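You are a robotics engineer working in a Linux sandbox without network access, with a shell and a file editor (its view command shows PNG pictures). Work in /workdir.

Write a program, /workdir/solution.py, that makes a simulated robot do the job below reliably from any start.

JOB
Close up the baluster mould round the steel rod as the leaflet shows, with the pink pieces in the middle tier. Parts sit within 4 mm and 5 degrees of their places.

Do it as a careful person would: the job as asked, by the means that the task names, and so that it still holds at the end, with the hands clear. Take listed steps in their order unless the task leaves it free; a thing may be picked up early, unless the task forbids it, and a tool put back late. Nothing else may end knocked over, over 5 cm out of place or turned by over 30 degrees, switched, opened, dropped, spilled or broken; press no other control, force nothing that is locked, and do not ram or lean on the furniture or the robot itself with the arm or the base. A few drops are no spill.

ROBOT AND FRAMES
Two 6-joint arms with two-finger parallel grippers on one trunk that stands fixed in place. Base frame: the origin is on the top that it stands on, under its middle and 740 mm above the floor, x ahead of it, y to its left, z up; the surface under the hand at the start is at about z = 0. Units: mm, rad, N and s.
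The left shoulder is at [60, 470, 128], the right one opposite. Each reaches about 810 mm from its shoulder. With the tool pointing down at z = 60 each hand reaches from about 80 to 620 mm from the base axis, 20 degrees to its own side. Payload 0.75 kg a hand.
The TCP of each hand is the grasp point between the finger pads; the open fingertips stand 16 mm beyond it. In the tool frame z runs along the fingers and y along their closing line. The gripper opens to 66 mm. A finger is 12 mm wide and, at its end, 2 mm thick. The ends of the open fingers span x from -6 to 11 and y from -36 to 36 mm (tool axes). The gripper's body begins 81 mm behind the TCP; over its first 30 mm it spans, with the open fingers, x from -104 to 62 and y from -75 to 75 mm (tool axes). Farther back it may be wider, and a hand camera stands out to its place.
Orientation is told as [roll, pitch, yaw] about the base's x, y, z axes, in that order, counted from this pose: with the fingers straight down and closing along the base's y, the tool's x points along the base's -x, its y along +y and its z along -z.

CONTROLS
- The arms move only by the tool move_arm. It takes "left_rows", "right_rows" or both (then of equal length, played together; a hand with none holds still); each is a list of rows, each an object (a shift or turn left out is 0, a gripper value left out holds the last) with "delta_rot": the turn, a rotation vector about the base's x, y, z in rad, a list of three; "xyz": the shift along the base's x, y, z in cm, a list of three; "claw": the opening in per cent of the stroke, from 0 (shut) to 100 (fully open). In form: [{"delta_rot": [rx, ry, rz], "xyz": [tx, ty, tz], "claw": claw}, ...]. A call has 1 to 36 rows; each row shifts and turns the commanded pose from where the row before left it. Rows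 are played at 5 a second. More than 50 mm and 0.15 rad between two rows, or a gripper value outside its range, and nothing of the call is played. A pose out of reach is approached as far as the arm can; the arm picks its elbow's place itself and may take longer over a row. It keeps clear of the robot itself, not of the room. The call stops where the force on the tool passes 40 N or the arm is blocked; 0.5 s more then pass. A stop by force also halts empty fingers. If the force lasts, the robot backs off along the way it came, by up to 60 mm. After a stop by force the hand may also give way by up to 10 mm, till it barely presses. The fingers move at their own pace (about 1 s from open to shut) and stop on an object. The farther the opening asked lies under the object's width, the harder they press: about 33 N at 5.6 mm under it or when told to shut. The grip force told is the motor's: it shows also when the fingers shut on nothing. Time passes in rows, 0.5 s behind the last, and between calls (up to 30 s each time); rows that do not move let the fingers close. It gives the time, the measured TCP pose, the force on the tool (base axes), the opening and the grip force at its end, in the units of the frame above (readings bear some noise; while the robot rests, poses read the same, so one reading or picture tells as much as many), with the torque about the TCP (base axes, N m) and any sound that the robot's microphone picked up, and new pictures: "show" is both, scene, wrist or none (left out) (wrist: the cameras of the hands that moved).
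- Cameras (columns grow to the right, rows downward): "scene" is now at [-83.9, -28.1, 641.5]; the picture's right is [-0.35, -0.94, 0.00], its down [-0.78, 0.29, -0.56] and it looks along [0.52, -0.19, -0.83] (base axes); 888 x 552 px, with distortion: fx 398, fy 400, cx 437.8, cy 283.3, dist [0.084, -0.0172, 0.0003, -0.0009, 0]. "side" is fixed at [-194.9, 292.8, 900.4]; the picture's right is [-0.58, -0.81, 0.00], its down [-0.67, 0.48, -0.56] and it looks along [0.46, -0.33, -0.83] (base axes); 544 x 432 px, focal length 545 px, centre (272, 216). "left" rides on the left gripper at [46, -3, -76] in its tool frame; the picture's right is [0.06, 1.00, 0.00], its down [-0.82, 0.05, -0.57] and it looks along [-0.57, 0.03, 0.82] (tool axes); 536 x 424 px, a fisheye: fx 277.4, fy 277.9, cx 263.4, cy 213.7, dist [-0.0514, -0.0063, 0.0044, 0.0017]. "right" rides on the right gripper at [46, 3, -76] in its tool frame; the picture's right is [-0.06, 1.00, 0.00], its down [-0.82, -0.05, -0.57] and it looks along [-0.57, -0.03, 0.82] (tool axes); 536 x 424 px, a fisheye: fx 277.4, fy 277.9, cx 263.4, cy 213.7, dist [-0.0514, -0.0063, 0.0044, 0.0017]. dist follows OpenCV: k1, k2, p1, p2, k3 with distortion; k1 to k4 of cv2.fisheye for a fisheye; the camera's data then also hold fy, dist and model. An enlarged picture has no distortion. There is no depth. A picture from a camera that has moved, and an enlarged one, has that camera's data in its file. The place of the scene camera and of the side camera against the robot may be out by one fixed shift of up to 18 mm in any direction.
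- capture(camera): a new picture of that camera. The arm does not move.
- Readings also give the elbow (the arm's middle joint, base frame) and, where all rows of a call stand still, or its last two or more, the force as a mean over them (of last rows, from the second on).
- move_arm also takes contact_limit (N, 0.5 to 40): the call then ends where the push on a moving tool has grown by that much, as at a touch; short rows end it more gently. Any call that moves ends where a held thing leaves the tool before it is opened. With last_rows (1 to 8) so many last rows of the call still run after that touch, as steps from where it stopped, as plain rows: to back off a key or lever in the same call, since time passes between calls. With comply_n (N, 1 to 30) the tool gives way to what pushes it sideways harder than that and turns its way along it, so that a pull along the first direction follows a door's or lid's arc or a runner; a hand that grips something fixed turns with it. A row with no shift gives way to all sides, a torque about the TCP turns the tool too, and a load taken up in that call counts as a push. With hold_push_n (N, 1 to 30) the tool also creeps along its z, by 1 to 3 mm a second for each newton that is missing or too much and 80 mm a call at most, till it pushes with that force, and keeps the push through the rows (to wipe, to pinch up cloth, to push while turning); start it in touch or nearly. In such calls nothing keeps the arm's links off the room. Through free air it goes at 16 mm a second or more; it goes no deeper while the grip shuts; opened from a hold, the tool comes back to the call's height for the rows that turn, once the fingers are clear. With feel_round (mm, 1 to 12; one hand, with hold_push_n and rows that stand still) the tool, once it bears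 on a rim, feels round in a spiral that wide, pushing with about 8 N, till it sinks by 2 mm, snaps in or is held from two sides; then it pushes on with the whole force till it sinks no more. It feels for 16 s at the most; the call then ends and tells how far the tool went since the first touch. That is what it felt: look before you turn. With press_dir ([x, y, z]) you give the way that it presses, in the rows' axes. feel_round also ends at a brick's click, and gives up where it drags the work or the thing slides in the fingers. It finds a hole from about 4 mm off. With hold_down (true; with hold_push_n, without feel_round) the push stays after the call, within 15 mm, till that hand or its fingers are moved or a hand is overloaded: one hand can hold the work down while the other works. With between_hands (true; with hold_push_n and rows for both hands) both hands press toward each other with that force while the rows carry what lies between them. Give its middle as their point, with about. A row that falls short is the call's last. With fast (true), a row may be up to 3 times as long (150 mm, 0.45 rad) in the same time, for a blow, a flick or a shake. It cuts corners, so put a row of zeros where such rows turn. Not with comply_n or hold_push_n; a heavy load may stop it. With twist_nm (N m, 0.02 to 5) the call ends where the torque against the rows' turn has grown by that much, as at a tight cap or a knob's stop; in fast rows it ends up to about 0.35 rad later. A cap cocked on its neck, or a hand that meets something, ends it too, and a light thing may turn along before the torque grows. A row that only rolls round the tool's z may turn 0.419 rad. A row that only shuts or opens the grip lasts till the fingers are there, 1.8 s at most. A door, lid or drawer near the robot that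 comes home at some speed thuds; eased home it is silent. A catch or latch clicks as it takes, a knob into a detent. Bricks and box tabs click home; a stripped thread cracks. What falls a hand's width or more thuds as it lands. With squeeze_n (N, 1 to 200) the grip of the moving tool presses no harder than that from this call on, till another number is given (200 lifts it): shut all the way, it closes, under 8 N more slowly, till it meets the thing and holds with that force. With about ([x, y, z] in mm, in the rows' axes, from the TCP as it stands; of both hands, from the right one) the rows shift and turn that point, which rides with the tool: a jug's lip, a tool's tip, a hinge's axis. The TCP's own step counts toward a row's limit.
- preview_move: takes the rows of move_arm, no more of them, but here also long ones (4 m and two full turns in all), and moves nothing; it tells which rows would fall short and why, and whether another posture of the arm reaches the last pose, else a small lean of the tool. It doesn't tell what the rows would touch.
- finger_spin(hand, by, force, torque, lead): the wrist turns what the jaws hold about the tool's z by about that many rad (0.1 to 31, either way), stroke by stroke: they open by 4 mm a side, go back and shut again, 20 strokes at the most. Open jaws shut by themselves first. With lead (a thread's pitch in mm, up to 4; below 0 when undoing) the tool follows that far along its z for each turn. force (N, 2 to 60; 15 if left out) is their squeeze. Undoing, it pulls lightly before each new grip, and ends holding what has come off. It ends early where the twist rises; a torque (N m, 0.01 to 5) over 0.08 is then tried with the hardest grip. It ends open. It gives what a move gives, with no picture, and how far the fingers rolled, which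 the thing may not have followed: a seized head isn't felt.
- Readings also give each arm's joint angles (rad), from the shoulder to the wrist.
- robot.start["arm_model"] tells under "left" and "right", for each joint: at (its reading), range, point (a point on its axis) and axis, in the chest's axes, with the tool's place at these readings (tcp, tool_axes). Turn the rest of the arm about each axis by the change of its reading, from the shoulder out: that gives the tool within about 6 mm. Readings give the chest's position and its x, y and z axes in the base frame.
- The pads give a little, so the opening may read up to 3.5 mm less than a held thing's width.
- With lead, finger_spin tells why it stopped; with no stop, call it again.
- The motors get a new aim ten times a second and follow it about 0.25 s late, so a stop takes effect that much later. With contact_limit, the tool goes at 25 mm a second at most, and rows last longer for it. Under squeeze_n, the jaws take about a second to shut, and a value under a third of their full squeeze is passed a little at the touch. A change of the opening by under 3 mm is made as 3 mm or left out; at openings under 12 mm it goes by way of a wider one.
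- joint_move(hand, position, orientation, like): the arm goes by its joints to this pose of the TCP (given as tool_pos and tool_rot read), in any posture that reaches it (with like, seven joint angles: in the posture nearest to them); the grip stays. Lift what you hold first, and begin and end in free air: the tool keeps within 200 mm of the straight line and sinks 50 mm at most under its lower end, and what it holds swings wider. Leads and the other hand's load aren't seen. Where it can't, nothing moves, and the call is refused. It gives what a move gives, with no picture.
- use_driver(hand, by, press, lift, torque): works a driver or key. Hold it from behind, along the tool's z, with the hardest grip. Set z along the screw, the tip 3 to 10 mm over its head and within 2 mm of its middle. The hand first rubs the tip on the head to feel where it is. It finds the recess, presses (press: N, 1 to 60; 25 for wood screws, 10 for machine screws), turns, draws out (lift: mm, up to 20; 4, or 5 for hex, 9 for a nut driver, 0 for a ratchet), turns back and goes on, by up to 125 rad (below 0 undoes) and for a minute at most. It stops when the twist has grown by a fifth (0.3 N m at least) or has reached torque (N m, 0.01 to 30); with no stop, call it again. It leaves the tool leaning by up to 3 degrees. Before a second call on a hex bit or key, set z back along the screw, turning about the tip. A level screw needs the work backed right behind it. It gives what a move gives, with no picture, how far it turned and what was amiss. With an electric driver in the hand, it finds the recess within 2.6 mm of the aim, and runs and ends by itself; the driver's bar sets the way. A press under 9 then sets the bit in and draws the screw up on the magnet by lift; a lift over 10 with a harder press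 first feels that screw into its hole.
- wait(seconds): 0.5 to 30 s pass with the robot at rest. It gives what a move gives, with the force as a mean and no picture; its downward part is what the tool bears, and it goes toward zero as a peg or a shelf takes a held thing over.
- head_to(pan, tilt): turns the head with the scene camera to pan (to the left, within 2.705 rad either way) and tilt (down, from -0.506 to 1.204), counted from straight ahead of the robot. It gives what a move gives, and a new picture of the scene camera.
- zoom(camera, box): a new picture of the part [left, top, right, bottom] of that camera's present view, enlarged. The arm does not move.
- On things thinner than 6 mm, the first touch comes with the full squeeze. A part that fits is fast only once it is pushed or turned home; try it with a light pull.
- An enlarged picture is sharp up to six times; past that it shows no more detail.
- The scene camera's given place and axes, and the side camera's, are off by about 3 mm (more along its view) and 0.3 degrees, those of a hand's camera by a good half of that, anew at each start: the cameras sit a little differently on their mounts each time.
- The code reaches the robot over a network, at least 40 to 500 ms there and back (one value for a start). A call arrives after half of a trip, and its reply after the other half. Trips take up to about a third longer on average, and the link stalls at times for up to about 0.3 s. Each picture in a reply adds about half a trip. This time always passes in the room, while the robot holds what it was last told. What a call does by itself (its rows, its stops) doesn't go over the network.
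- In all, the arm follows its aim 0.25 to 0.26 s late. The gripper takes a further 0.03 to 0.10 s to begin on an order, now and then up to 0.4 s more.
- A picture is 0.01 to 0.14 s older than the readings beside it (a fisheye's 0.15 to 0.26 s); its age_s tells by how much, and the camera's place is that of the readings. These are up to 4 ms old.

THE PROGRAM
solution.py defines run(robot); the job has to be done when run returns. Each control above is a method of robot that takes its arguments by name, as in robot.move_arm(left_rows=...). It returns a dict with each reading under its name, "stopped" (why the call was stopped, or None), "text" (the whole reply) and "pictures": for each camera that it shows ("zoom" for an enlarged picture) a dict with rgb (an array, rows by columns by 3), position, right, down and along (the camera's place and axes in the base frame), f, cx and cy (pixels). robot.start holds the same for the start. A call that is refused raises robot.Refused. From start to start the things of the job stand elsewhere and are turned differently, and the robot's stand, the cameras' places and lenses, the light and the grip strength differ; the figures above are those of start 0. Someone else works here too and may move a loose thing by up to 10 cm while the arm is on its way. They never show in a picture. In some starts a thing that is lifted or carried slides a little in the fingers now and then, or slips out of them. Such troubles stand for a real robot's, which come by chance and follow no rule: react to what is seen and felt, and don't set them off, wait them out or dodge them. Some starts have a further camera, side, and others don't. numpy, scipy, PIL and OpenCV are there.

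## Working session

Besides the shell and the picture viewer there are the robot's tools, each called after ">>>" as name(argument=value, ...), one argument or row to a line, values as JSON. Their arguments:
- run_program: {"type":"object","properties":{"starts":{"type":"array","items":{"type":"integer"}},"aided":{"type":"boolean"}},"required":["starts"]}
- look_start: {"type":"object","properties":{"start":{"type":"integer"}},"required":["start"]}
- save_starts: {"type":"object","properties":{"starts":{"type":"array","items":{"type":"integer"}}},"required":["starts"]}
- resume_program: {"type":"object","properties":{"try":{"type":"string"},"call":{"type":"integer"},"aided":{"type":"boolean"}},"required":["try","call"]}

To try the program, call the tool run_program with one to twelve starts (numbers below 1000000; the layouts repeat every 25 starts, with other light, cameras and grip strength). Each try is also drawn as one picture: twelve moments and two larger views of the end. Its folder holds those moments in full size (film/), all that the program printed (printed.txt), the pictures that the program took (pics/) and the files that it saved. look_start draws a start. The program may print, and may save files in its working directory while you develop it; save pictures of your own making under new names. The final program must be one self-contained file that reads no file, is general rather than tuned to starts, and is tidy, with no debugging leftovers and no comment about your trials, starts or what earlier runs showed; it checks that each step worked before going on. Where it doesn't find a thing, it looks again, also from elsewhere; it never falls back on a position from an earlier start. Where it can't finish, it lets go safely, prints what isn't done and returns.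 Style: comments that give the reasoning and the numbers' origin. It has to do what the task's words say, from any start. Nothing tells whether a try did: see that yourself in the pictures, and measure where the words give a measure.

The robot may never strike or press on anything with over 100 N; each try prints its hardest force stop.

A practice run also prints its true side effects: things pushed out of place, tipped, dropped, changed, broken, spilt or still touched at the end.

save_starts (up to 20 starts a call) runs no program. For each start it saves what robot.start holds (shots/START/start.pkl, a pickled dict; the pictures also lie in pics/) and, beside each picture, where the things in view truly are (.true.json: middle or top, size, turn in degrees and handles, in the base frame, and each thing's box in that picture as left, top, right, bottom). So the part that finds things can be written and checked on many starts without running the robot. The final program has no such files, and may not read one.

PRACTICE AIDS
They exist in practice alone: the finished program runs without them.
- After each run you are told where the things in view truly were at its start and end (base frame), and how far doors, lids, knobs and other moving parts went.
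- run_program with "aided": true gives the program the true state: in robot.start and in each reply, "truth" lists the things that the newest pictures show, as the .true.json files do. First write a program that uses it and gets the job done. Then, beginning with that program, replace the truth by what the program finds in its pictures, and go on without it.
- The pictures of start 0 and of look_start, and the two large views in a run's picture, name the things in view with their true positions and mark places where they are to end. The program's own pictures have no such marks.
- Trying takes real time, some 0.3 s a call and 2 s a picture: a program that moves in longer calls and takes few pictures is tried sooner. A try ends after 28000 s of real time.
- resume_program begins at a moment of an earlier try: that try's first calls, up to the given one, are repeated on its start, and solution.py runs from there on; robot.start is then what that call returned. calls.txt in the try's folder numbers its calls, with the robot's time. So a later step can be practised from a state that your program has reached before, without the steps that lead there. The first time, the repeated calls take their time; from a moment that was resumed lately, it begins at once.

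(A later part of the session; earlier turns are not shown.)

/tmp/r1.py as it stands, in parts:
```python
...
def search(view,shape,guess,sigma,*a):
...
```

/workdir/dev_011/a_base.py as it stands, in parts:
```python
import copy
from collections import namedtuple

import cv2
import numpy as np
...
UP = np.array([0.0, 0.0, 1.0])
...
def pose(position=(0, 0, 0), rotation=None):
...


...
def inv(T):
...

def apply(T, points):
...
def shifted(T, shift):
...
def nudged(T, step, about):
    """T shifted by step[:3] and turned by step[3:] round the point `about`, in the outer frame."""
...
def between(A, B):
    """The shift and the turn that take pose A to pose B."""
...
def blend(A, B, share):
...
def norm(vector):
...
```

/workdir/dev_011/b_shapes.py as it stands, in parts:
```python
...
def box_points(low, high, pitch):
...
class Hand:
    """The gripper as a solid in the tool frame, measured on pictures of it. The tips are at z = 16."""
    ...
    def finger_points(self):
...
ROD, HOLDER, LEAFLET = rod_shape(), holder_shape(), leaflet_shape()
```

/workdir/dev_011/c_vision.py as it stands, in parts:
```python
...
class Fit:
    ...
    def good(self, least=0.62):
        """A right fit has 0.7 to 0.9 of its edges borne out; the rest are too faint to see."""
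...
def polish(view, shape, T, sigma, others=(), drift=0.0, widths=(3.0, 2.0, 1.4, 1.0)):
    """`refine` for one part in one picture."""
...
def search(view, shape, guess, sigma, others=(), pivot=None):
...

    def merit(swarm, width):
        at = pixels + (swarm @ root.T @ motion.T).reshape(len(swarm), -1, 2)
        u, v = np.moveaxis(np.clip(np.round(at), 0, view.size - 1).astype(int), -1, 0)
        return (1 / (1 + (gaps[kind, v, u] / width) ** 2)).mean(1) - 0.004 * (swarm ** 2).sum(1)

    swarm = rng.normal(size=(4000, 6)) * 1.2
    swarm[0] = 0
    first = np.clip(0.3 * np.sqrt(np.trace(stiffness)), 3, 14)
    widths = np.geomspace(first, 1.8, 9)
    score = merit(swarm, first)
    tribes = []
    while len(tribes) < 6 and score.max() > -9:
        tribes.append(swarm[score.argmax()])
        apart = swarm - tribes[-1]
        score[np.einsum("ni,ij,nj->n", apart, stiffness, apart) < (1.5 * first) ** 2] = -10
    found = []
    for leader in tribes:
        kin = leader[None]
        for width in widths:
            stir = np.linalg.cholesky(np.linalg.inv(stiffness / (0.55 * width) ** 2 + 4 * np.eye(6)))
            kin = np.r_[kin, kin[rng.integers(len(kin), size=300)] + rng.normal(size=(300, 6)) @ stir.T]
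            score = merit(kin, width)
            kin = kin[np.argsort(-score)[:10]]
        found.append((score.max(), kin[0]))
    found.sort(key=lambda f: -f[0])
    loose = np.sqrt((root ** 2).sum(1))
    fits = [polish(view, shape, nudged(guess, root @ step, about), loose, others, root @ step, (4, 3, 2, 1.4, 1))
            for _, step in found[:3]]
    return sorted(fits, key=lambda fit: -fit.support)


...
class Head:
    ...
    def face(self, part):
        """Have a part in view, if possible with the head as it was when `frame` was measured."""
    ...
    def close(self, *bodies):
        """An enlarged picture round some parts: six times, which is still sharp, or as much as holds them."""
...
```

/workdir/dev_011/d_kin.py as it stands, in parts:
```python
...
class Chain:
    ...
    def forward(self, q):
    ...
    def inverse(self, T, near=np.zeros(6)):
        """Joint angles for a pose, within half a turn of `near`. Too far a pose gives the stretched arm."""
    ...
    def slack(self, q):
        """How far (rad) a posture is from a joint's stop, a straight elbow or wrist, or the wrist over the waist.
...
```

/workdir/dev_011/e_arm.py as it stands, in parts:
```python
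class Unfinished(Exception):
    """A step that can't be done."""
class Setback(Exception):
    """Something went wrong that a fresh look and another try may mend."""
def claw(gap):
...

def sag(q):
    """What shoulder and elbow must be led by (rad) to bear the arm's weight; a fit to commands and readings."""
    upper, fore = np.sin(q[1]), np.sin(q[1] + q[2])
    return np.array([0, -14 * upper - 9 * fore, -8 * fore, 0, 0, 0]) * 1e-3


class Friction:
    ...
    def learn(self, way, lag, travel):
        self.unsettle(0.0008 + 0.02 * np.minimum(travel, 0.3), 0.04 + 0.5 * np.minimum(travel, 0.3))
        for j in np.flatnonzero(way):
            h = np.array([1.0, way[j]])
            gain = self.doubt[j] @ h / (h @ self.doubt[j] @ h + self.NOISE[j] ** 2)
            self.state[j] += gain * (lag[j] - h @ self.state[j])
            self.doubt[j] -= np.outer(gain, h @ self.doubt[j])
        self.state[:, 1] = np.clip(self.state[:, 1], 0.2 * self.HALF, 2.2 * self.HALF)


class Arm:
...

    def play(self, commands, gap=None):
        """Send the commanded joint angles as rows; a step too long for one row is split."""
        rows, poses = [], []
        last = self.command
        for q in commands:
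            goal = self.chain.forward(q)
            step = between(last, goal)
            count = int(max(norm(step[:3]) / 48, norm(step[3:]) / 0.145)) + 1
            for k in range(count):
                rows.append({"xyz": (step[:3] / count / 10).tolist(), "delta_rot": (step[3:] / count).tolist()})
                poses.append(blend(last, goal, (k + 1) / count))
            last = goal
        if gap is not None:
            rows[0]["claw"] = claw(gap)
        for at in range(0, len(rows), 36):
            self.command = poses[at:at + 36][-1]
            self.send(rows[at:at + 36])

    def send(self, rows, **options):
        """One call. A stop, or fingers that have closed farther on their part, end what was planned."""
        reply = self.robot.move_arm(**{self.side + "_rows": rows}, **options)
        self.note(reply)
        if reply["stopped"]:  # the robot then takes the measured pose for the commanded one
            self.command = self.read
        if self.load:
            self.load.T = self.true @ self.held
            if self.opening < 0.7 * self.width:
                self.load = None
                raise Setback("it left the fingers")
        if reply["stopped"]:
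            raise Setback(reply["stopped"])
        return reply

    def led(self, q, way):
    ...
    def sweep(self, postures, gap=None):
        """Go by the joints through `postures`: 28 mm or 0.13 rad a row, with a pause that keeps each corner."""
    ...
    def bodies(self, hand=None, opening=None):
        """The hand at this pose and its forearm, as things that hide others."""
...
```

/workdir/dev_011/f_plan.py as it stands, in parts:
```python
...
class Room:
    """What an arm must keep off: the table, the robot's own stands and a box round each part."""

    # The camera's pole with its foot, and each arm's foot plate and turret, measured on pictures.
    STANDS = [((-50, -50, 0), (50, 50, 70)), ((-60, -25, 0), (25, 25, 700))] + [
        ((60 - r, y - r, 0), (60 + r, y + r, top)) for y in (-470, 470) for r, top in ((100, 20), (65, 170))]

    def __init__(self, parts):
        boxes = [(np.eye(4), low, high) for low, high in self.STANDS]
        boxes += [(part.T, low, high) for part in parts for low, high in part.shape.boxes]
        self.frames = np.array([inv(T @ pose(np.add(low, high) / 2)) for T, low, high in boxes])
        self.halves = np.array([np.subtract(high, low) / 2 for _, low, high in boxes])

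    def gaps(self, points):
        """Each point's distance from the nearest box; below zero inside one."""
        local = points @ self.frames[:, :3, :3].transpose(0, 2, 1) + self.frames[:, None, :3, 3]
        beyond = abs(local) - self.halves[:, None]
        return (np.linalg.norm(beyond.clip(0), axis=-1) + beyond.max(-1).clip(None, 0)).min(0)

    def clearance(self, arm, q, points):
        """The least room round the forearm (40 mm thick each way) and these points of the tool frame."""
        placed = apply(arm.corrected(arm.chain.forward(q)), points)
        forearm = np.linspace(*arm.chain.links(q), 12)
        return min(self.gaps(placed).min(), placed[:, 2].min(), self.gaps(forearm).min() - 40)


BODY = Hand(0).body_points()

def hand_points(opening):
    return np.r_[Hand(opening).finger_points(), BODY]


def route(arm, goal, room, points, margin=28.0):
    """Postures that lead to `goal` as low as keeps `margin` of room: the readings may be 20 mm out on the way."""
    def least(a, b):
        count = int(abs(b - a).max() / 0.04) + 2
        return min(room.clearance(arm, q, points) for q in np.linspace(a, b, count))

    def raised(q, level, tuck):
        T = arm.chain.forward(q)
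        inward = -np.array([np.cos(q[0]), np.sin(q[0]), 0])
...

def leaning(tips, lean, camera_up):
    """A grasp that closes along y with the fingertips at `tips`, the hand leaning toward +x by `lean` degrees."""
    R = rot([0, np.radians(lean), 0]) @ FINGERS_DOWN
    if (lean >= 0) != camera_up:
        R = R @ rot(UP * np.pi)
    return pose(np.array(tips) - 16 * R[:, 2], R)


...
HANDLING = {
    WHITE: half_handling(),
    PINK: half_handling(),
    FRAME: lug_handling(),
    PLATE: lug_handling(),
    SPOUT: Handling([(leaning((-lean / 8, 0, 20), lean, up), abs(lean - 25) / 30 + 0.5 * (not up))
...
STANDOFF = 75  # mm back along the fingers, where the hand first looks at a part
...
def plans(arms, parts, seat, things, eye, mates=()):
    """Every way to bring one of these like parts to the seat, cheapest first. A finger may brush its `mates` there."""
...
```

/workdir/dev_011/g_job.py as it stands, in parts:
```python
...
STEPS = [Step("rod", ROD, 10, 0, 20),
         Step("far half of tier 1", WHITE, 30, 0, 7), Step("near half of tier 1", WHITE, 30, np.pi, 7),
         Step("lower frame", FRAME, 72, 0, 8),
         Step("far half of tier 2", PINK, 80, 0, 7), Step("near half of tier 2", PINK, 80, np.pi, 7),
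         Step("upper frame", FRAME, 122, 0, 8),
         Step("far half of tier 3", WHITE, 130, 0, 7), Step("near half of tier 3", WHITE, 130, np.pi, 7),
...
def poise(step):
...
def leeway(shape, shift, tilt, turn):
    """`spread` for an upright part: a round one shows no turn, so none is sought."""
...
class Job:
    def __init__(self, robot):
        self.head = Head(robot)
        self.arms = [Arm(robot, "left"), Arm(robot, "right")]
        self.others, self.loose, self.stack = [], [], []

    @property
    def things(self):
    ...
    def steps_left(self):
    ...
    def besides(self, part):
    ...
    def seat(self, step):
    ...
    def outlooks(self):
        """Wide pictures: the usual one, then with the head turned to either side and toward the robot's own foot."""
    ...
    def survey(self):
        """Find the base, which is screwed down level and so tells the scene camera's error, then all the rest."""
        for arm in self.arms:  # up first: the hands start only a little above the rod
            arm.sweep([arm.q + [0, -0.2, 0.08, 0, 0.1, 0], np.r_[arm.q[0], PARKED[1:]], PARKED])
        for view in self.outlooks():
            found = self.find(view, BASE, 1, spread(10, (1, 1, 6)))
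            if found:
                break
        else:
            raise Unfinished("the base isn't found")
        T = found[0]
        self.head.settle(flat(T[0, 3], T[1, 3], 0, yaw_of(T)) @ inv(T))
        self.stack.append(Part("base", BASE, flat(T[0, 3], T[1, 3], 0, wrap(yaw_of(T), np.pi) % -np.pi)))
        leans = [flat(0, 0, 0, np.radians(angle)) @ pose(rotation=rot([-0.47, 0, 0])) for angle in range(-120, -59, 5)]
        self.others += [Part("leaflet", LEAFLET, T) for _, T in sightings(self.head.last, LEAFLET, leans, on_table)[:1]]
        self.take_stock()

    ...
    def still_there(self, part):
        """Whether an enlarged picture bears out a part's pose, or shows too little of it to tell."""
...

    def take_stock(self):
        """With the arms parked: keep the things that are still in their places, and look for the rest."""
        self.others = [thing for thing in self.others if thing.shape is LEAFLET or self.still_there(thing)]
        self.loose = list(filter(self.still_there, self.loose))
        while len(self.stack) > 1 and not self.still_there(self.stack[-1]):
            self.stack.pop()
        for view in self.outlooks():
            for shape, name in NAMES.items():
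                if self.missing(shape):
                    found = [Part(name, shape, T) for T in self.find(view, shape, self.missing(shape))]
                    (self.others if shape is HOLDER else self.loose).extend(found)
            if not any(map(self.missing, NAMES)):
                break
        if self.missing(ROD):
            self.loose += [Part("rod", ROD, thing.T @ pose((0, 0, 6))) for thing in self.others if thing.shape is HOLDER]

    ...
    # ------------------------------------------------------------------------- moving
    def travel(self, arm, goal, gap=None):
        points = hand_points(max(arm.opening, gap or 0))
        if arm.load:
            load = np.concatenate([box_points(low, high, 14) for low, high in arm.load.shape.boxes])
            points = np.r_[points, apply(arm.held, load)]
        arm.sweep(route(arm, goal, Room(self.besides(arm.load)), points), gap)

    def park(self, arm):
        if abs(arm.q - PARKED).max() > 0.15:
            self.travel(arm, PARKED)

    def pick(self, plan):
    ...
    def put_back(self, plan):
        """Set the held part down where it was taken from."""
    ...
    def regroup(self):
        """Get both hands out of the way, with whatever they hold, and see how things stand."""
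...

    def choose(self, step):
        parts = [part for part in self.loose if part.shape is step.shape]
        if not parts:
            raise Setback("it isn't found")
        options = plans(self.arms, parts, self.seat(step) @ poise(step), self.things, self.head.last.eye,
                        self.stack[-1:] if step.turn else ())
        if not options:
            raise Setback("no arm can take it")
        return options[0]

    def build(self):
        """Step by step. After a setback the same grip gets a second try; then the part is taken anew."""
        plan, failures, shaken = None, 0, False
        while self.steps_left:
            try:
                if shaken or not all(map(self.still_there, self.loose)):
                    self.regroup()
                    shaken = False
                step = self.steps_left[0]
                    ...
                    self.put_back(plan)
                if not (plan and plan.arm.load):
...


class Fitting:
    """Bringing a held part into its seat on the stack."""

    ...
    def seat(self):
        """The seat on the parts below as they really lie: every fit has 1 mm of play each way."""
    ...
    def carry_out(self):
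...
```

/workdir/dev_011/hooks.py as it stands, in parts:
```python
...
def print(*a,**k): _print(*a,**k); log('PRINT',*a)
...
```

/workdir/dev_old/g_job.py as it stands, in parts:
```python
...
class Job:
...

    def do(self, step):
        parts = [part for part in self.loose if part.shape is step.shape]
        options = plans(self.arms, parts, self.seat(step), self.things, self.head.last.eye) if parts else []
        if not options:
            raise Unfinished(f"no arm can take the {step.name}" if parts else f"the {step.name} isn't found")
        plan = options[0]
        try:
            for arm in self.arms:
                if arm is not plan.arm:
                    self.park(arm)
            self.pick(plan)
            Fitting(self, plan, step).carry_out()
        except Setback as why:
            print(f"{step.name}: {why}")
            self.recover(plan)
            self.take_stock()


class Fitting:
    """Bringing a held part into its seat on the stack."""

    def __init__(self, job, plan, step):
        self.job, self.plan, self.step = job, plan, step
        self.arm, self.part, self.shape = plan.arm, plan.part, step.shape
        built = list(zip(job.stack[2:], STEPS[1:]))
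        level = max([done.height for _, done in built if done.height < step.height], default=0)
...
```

```bash
cd /workdir && python3 - <<'E'
def sub(path,old,new,count=1):
    s=open(path).read(); assert s.count(old)>=1,(path,old[:50]); open(path,'w').write(s.replace(old,new,count))
p='dev/c_vision.py'
sub(p,'''    fits = [polish(view, shape, nudged(guess, root @ step, about), loose, others, root @ step, (4, 3, 2, 1.4, 1))
            for _, step in found[:3]]
''','''    fits = [polish(view, shape, nudged(guess, root @ step, about), loose, others, root @ step, (4, 3, 2, 1.4, 1))
            for step in [np.zeros(6)] + [step for _, step in found[:3]]]
''')
sub(p,'''    first = np.clip(0.3 * np.sqrt(np.trace(stiffness)), 3, 14)
    widths = np.geomspace(first, 1.8, 9)
    score = merit(swarm, first)
''','''    widths = np.geomspace(np.clip(0.3 * np.sqrt(np.trace(stiffness)), 3, 14), 1.8, 9)
    score = merit(swarm, widths[0])
''')
sub(p,"(1.5 * first) ** 2","(1.5 * widths[0]) ** 2")

p='dev/e_arm.py'
sub(p,'''            self.state[j] += gain * (lag[j] - h @ self.state[j])
''','''            self.state[j] += gain * np.clip(lag[j] - h @ self.state[j], -0.025, 0.025)  # more is an obstacle
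''')
s=open(p).read()
a=s.index('    def play('); b=s.index('    def send(')
s=s[:a]+'''    def play(self, commands, gap=None):
        """Send the commanded joint angles as rows; a step too long for one row is split."""
        poses = [self.command]
        for goal in map(self.chain.forward, commands):
            last, step = poses[-1], between(poses[-1], goal)
            count = int(max(norm(step[:3]) / 48, norm(step[3:]) / 0.145)) + 1
            poses += [blend(last, goal, (k + 1) / count) for k in range(count)]
        for at in range(0, len(poses) - 1, 36):
            rows = rows_through(poses[at:at + 37])
            if gap is not None:
                rows[0]["claw"] = claw(gap)
            self.command = poses[at + len(rows)]
            self.send(rows)

    def can_follow(self, postures):
        """Ask the robot, which also knows where the arm would meet its own body."""
        legs = zip([self.q] + postures, postures)
        path = np.concatenate([np.linspace(a, b, 36 // len(postures) + 1)[1:] for a, b in legs])
        rows = rows_through([self.command] + [self.chain.forward(q) for q in path])
        try:
            return "fall short" not in self.robot.preview_move(**{self.side + "_rows": rows})["text"]
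        except self.robot.Refused:  # over two full turns in all
            return False

'''+s[b:]
s=s.replace('''def sag(q):''','''def rows_through(poses):
    steps = [between(a, b) for a, b in zip(poses, poses[1:])]
    return [{"xyz": (step[:3] / 10).tolist(), "delta_rot": step[3:].tolist()} for step in steps]


def sag(q):''')
s=s.replace('''        """One call. A stop, or fingers that have closed farther on their part, end what was planned."""
''','''        """One call. A stop, a row out of reach or fingers that have shut on their part end what was planned."""
''')
s=s.replace('''        if reply["stopped"]:  # the robot then takes the measured pose for the commanded one
            self.command = self.read
''','''        short = "out of reach" in reply["text"]
        if reply["stopped"] or short:  # the robot then counts on from where the arm is
            self.command = self.read if reply["stopped"] else self.chain.forward(self.led(self.q, 0))
''')
s=s.replace('''        if reply["stopped"]:
            raise Setback(reply["stopped"])
''','''        if reply["stopped"] or short:
            raise Setback(reply["stopped"] or f"the {self.side} arm can't reach there")
''')
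open(p,'w').write(s)

p='dev/f_plan.py'
s=open(p).read()
a=s.index('def route('); b=s.index('def leaning')
s=s[:a]+'''def route(arm, start, goal, room, points, margin=28.0):
    """Postures that lead to `goal` as low as keeps `margin` of room: the readings may be 20 mm out on the way.

    The hand rises at both ends to one level, and is drawn in there as far as the arm's reach or the room asks.
    """
    def least(a, b):
        count = int(abs(b - a).max() / 0.04) + 2
        return min(room.clearance(arm, q, points) for q in np.linspace(a, b, count))

    @cache
    def via(end, level, tuck):
        """The raised posture at one end, and the room to spare on the way up. An end may itself be in a tight spot."""
        q = (start, goal)[end]
        T, inward = arm.chain.forward(q), -np.array([np.cos(q[0]), np.sin(q[0]), 0])
        up = arm.chain.inverse(shifted(T, UP * max(level - T[2, 3], 0) + inward * tuck), q)
        if arm.chain.slack(up) < min(0.02, arm.chain.slack(q) - 0.01):
            return up, -np.inf
        return up, least(q, up) - min(margin, room.clearance(arm, q, points) - 2)

    lowest = min(arm.chain.forward(q)[2, 3] for q in (start, goal))
    tucks = (0, 50, 110, 180, -60)
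    options = [(level, a, b) for level in np.arange(lowest, 420, 25) for a in tucks for b in tucks]
    best = (-0.5 * margin, None)
    for level, a, b in sorted(options, key=lambda option: option[0] + 0.4 * (abs(option[1]) + abs(option[2]))):
        vias, spares = zip(via(0, level, a), via(1, level, b))
        if min(spares) > best[0] + 1:
            spare = min(*spares, least(*vias) - margin)
            if spare >= 0:
                return [*vias, goal]
            best = max(best, (spare - 1, [*vias, goal]), key=first)
    if best[1] is None:
        raise Setback(f"the {arm.side} arm finds no clear way")
    return best[1]


'''+s[b:]
s=s.replace('''def hand_points(opening):
    return np.r_[Hand(opening).finger_points(), BODY]
''','''def hand_points(opening, shape=None, held=None):
    """Points on the hand, and on a part that it holds, in the tool frame."""
    load = [apply(held, box_points(low, high, 14)) for low, high in shape.boxes] if shape else []
    return np.concatenate([Hand(opening).finger_points(), BODY, *load])
''')
s=s.replace("((100, 20), (65, 170))","((100, 20), (75, 180))")
open(p,'w').write(s)
sub('dev/a_base.py',"from collections import namedtuple\n","from collections import namedtuple\nfrom functools import cache\n")

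p='dev/g_job.py'
s=open(p).read()
a=s.index('    def travel('); b=s.index('    def park(')
s=s[:a]+'''    def travel(self, arm, goal, gap=None):
        points = hand_points(max(arm.opening, gap or 0), arm.load and arm.load.shape, arm.held)
        arm.sweep(route(arm, arm.q, goal, Room(self.besides(arm.load)), points), gap)

'''+s[b:]
a=s.index('    def choose('); b=s.index('    def build(')
s=s[:a]+'''    def rehearse(self, plan, step):
        """Whether there is a clear way to the part and on into its seat, all within the arm's reach."""
        arm, way = plan.arm, HANDLING[step.shape]
        taken, held = plan.start @ plan.grasp, poise(step) @ plan.turn @ plan.grasp
        poses = (taken @ pose((0, 0, -STANDOFF)), taken @ pose((0, 0, 6)), shifted(taken, UP * way.lift),
                 self.seat(step) @ pose(plan.entry) @ held, self.seat(step) @ pose((0, 0, -6)) @ held)
        standoff, grasp, lifted, entry, seated = map(arm.joints, poses)
        try:
            there = route(arm, arm.q, standoff, Room(self.things), hand_points(way.gap))
            loaded = hand_points(way.width[1], step.shape, inv(plan.grasp))
            onward = route(arm, lifted, entry, Room(self.besides(plan.part)), loaded)
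        except Setback:
            return False
        return arm.can_follow(there + [grasp, lifted] + onward + [seated])

    def choose(self, step, failed):
        """The cheapest plan that can be done. One that is like a failed one costs more."""
        def cost(plan):
            return plan.cost + 0.6 * sum(old.arm is plan.arm and norm(between(old.grasp, plan.grasp)[3:]) < 0.5
                                         for old in failed)

        parts = [part for part in self.loose if part.shape is step.shape]
        if not parts:
            raise Setback("it isn't found")
        options = plans(self.arms, parts, self.seat(step) @ poise(step), self.things, self.head.last.eye,
                        self.stack[-1:] if step.turn else ())
        for plan in sorted(options, key=cost)[:30]:
            if self.rehearse(plan, step):
                return plan
        raise Setback("no arm can take it")

'''+s[b:]
a=s.index('    def build('); b=s.index('class Fitting')
s=s[:a]+'''    def do(self, step):
        """One step of the leaflet. After a setback a grip gets a second try; then the part is taken anew."""
        plan, failed = None, []
        for attempt in range(7):
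            try:
                if attempt or not all(map(self.still_there, self.loose)):
                    self.regroup()
                if plan and plan.arm.load and (failed.count(plan) > 1 or step is not self.steps_left[0]):
                    self.put_back(plan)
                if step is not self.steps_left[:1]:
                    return
                if not (plan and plan.arm.load):
                    plan = self.choose(step, failed)
                    for arm in self.arms:
                        if arm is not plan.arm:
                            self.park(arm)
                    self.pick(plan)
                return Fitting(self, plan, step).carry_out()
            except Setback as why:
                print(f"{step.name}: {why}")
                failed += [plan] if plan else []
        raise Unfinished(f"the {step.name} can't be fitted")


'''+s[b:]
open(p,'w').write(s)
E
```

```text
(no output)
```

```bash
cd /workdir && python3 - <<'E'
def sub(path,old,new,count=1):
    s=open(path).read(); assert s.count(old)>=1,(path,old[:50]); open(path,'w').write(s.replace(old,new,count))
p='dev/g_job.py'
s=open(p).read()
a=s.index('    def do('); b=s.index('class Fitting')
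s=s[:a]+'''    def attempt(self, failed):
        """The next step of the leaflet. After a setback a grip gets a second try; then the part is taken anew."""
        if failed or not all(map(self.still_there, self.loose)):
            self.regroup()
        if not self.steps_left:
            return
        step, plan = self.steps_left[0], self.plan
        if plan and plan.arm.load and (sum(old is plan for old in failed) > 1 or plan.part.shape is not step.shape):
            self.put_back(plan)
        if not (plan and plan.arm.load):
            plan = self.plan = self.choose(step, [old for old in failed if old])
            for arm in self.arms:
                if arm is not plan.arm:
                    self.park(arm)
            self.pick(plan)
        Fitting(self, plan, step).carry_out()

    def build(self):
        failed = []
        for _ in range(4 * len(STEPS)):
            if not self.steps_left or len(failed) == 7:
                return
            try:
                self.attempt(failed)
                self.plan, failed = None, []
            except Setback as why:
                print(f"{self.steps_left[0].name}: {why}")
                failed.append(self.plan)


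'''+s[b:]
s=s.replace('''        self.others, self.loose, self.stack = [], [], []
''','''        self.others, self.loose, self.stack = [], [], []
        self.plan = None
''')
s=s.replace('''        parts = [part for part in self.loose if part.shape is step.shape]
        if not parts:
''','''        parts = [part for part in self.loose if part.shape is step.shape]
        place = apply(self.seat(step), step.shape.middle)
        parts = [part for part in parts if norm(part.middle - place) < 45] or parts  # one that hangs in the seat first
        if not parts:
''')
# stock
a=s.index('    def take_stock'); b=s.index('        for view in self.outlooks():\n            for shape, name')
s=s[:a]+'''    def trace(self, part):
        """Look for a part round its last place, and round the next seat, where it may have fallen or hang askew."""
        if any(part is arm.load for arm in self.arms):
            return True
        hidden, last = bodies(self.besides(part)), part.T
        if self.still_there(part) and not self.near_seat(part):
            return True
        guesses = [last] + [self.seat(step) @ turn for step in self.steps_left[:1] if step.shape is part.shape
                            for turn in HANDLING[step.shape].alike[:1]]
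        for guess in guesses:
            part.T = guess
            self.head.face(part)
            fit = search(self.head.close((part.shape, guess)), part.shape, guess, leeway(part.shape, 4, 4, 4), hidden)[0]
            if fit.good(0.66):
                part.T = fit.T
                return True
        return False

    def take_stock(self):
        """With the arms parked: keep the things that are still in their places, and look for the rest."""
        self.others = [thing for thing in self.others if thing.shape is LEAFLET or self.still_there(thing)]
        self.loose = list(filter(self.trace, self.loose))
        while len(self.stack) > 1 and not self.still_there(self.stack[-1]):
            self.stack.pop()
'''+s[b:]
open(p,'w').write(s)
E
sed -n '/def still_there/,/measuring/p' dev/g_job.py
```

```text
    def still_there(self, part):
        """Whether an enlarged picture bears out a part's pose, or shows too little of it to tell."""
        if any(part is arm.load for arm in self.arms):
            return True
        self.head.face(part)
        hidden = bodies(self.besides(part)) + [body for arm in self.arms for body in arm.bodies()]
        fit = polish(self.head.close((part.shape, part.T)), part.shape, part.T,
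                     leeway(part.shape, (1, 1, 0.3), 0.3, 1), hidden)
        return fit.good(0.55) or fit.count < 60

    def trace(self, part):
        """Look for a part round its last place, and round the next seat, where it may have fallen or hang askew."""
        if any(part is arm.load for arm in self.arms):
            return True
        hidden, last = bodies(self.besides(part)), part.T
        if self.still_there(part) and not self.near_seat(part):
            return True
        guesses = [last] + [self.seat(step) @ turn for step in self.steps_left[:1] if step.shape is part.shape
                            for turn in HANDLING[step.shape].alike[:1]]
        for guess in guesses:
            part.T = guess
            self.head.face(part)
            fit = search(self.head.close((part.shape, guess)), part.shape, guess, leeway(part.shape, 4, 4, 4), hidden)[0]
            if fit.good(0.66):
                part.T = fit.T
                return True
        return False

    def take_stock(self):
        """With the arms parked: keep the things that are still in their places, and look for the rest."""
        self.others = [thing for thing in self.others if thing.shape is LEAFLET or self.still_there(thing)]
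        self.loose = list(filter(self.trace, self.loose))
        while len(self.stack) > 1 and not self.still_there(self.stack[-1]):
            self.stack.pop()
        for view in self.outlooks():
            for shape, name in NAMES.items():
                if self.missing(shape):
                    found = [Part(name, shape, T) for T in self.find(view, shape, self.missing(shape))]
                    (self.others if shape is HOLDER else self.loose).extend(found)
            if not any(map(self.missing, NAMES)):
                break
        if self.missing(ROD):
            self.loose += [Part("rod", ROD, thing.T @ pose((0, 0, 6))) for thing in self.others if thing.shape is HOLDER]

    # ------------------------------------------------------------------------- measuring
```

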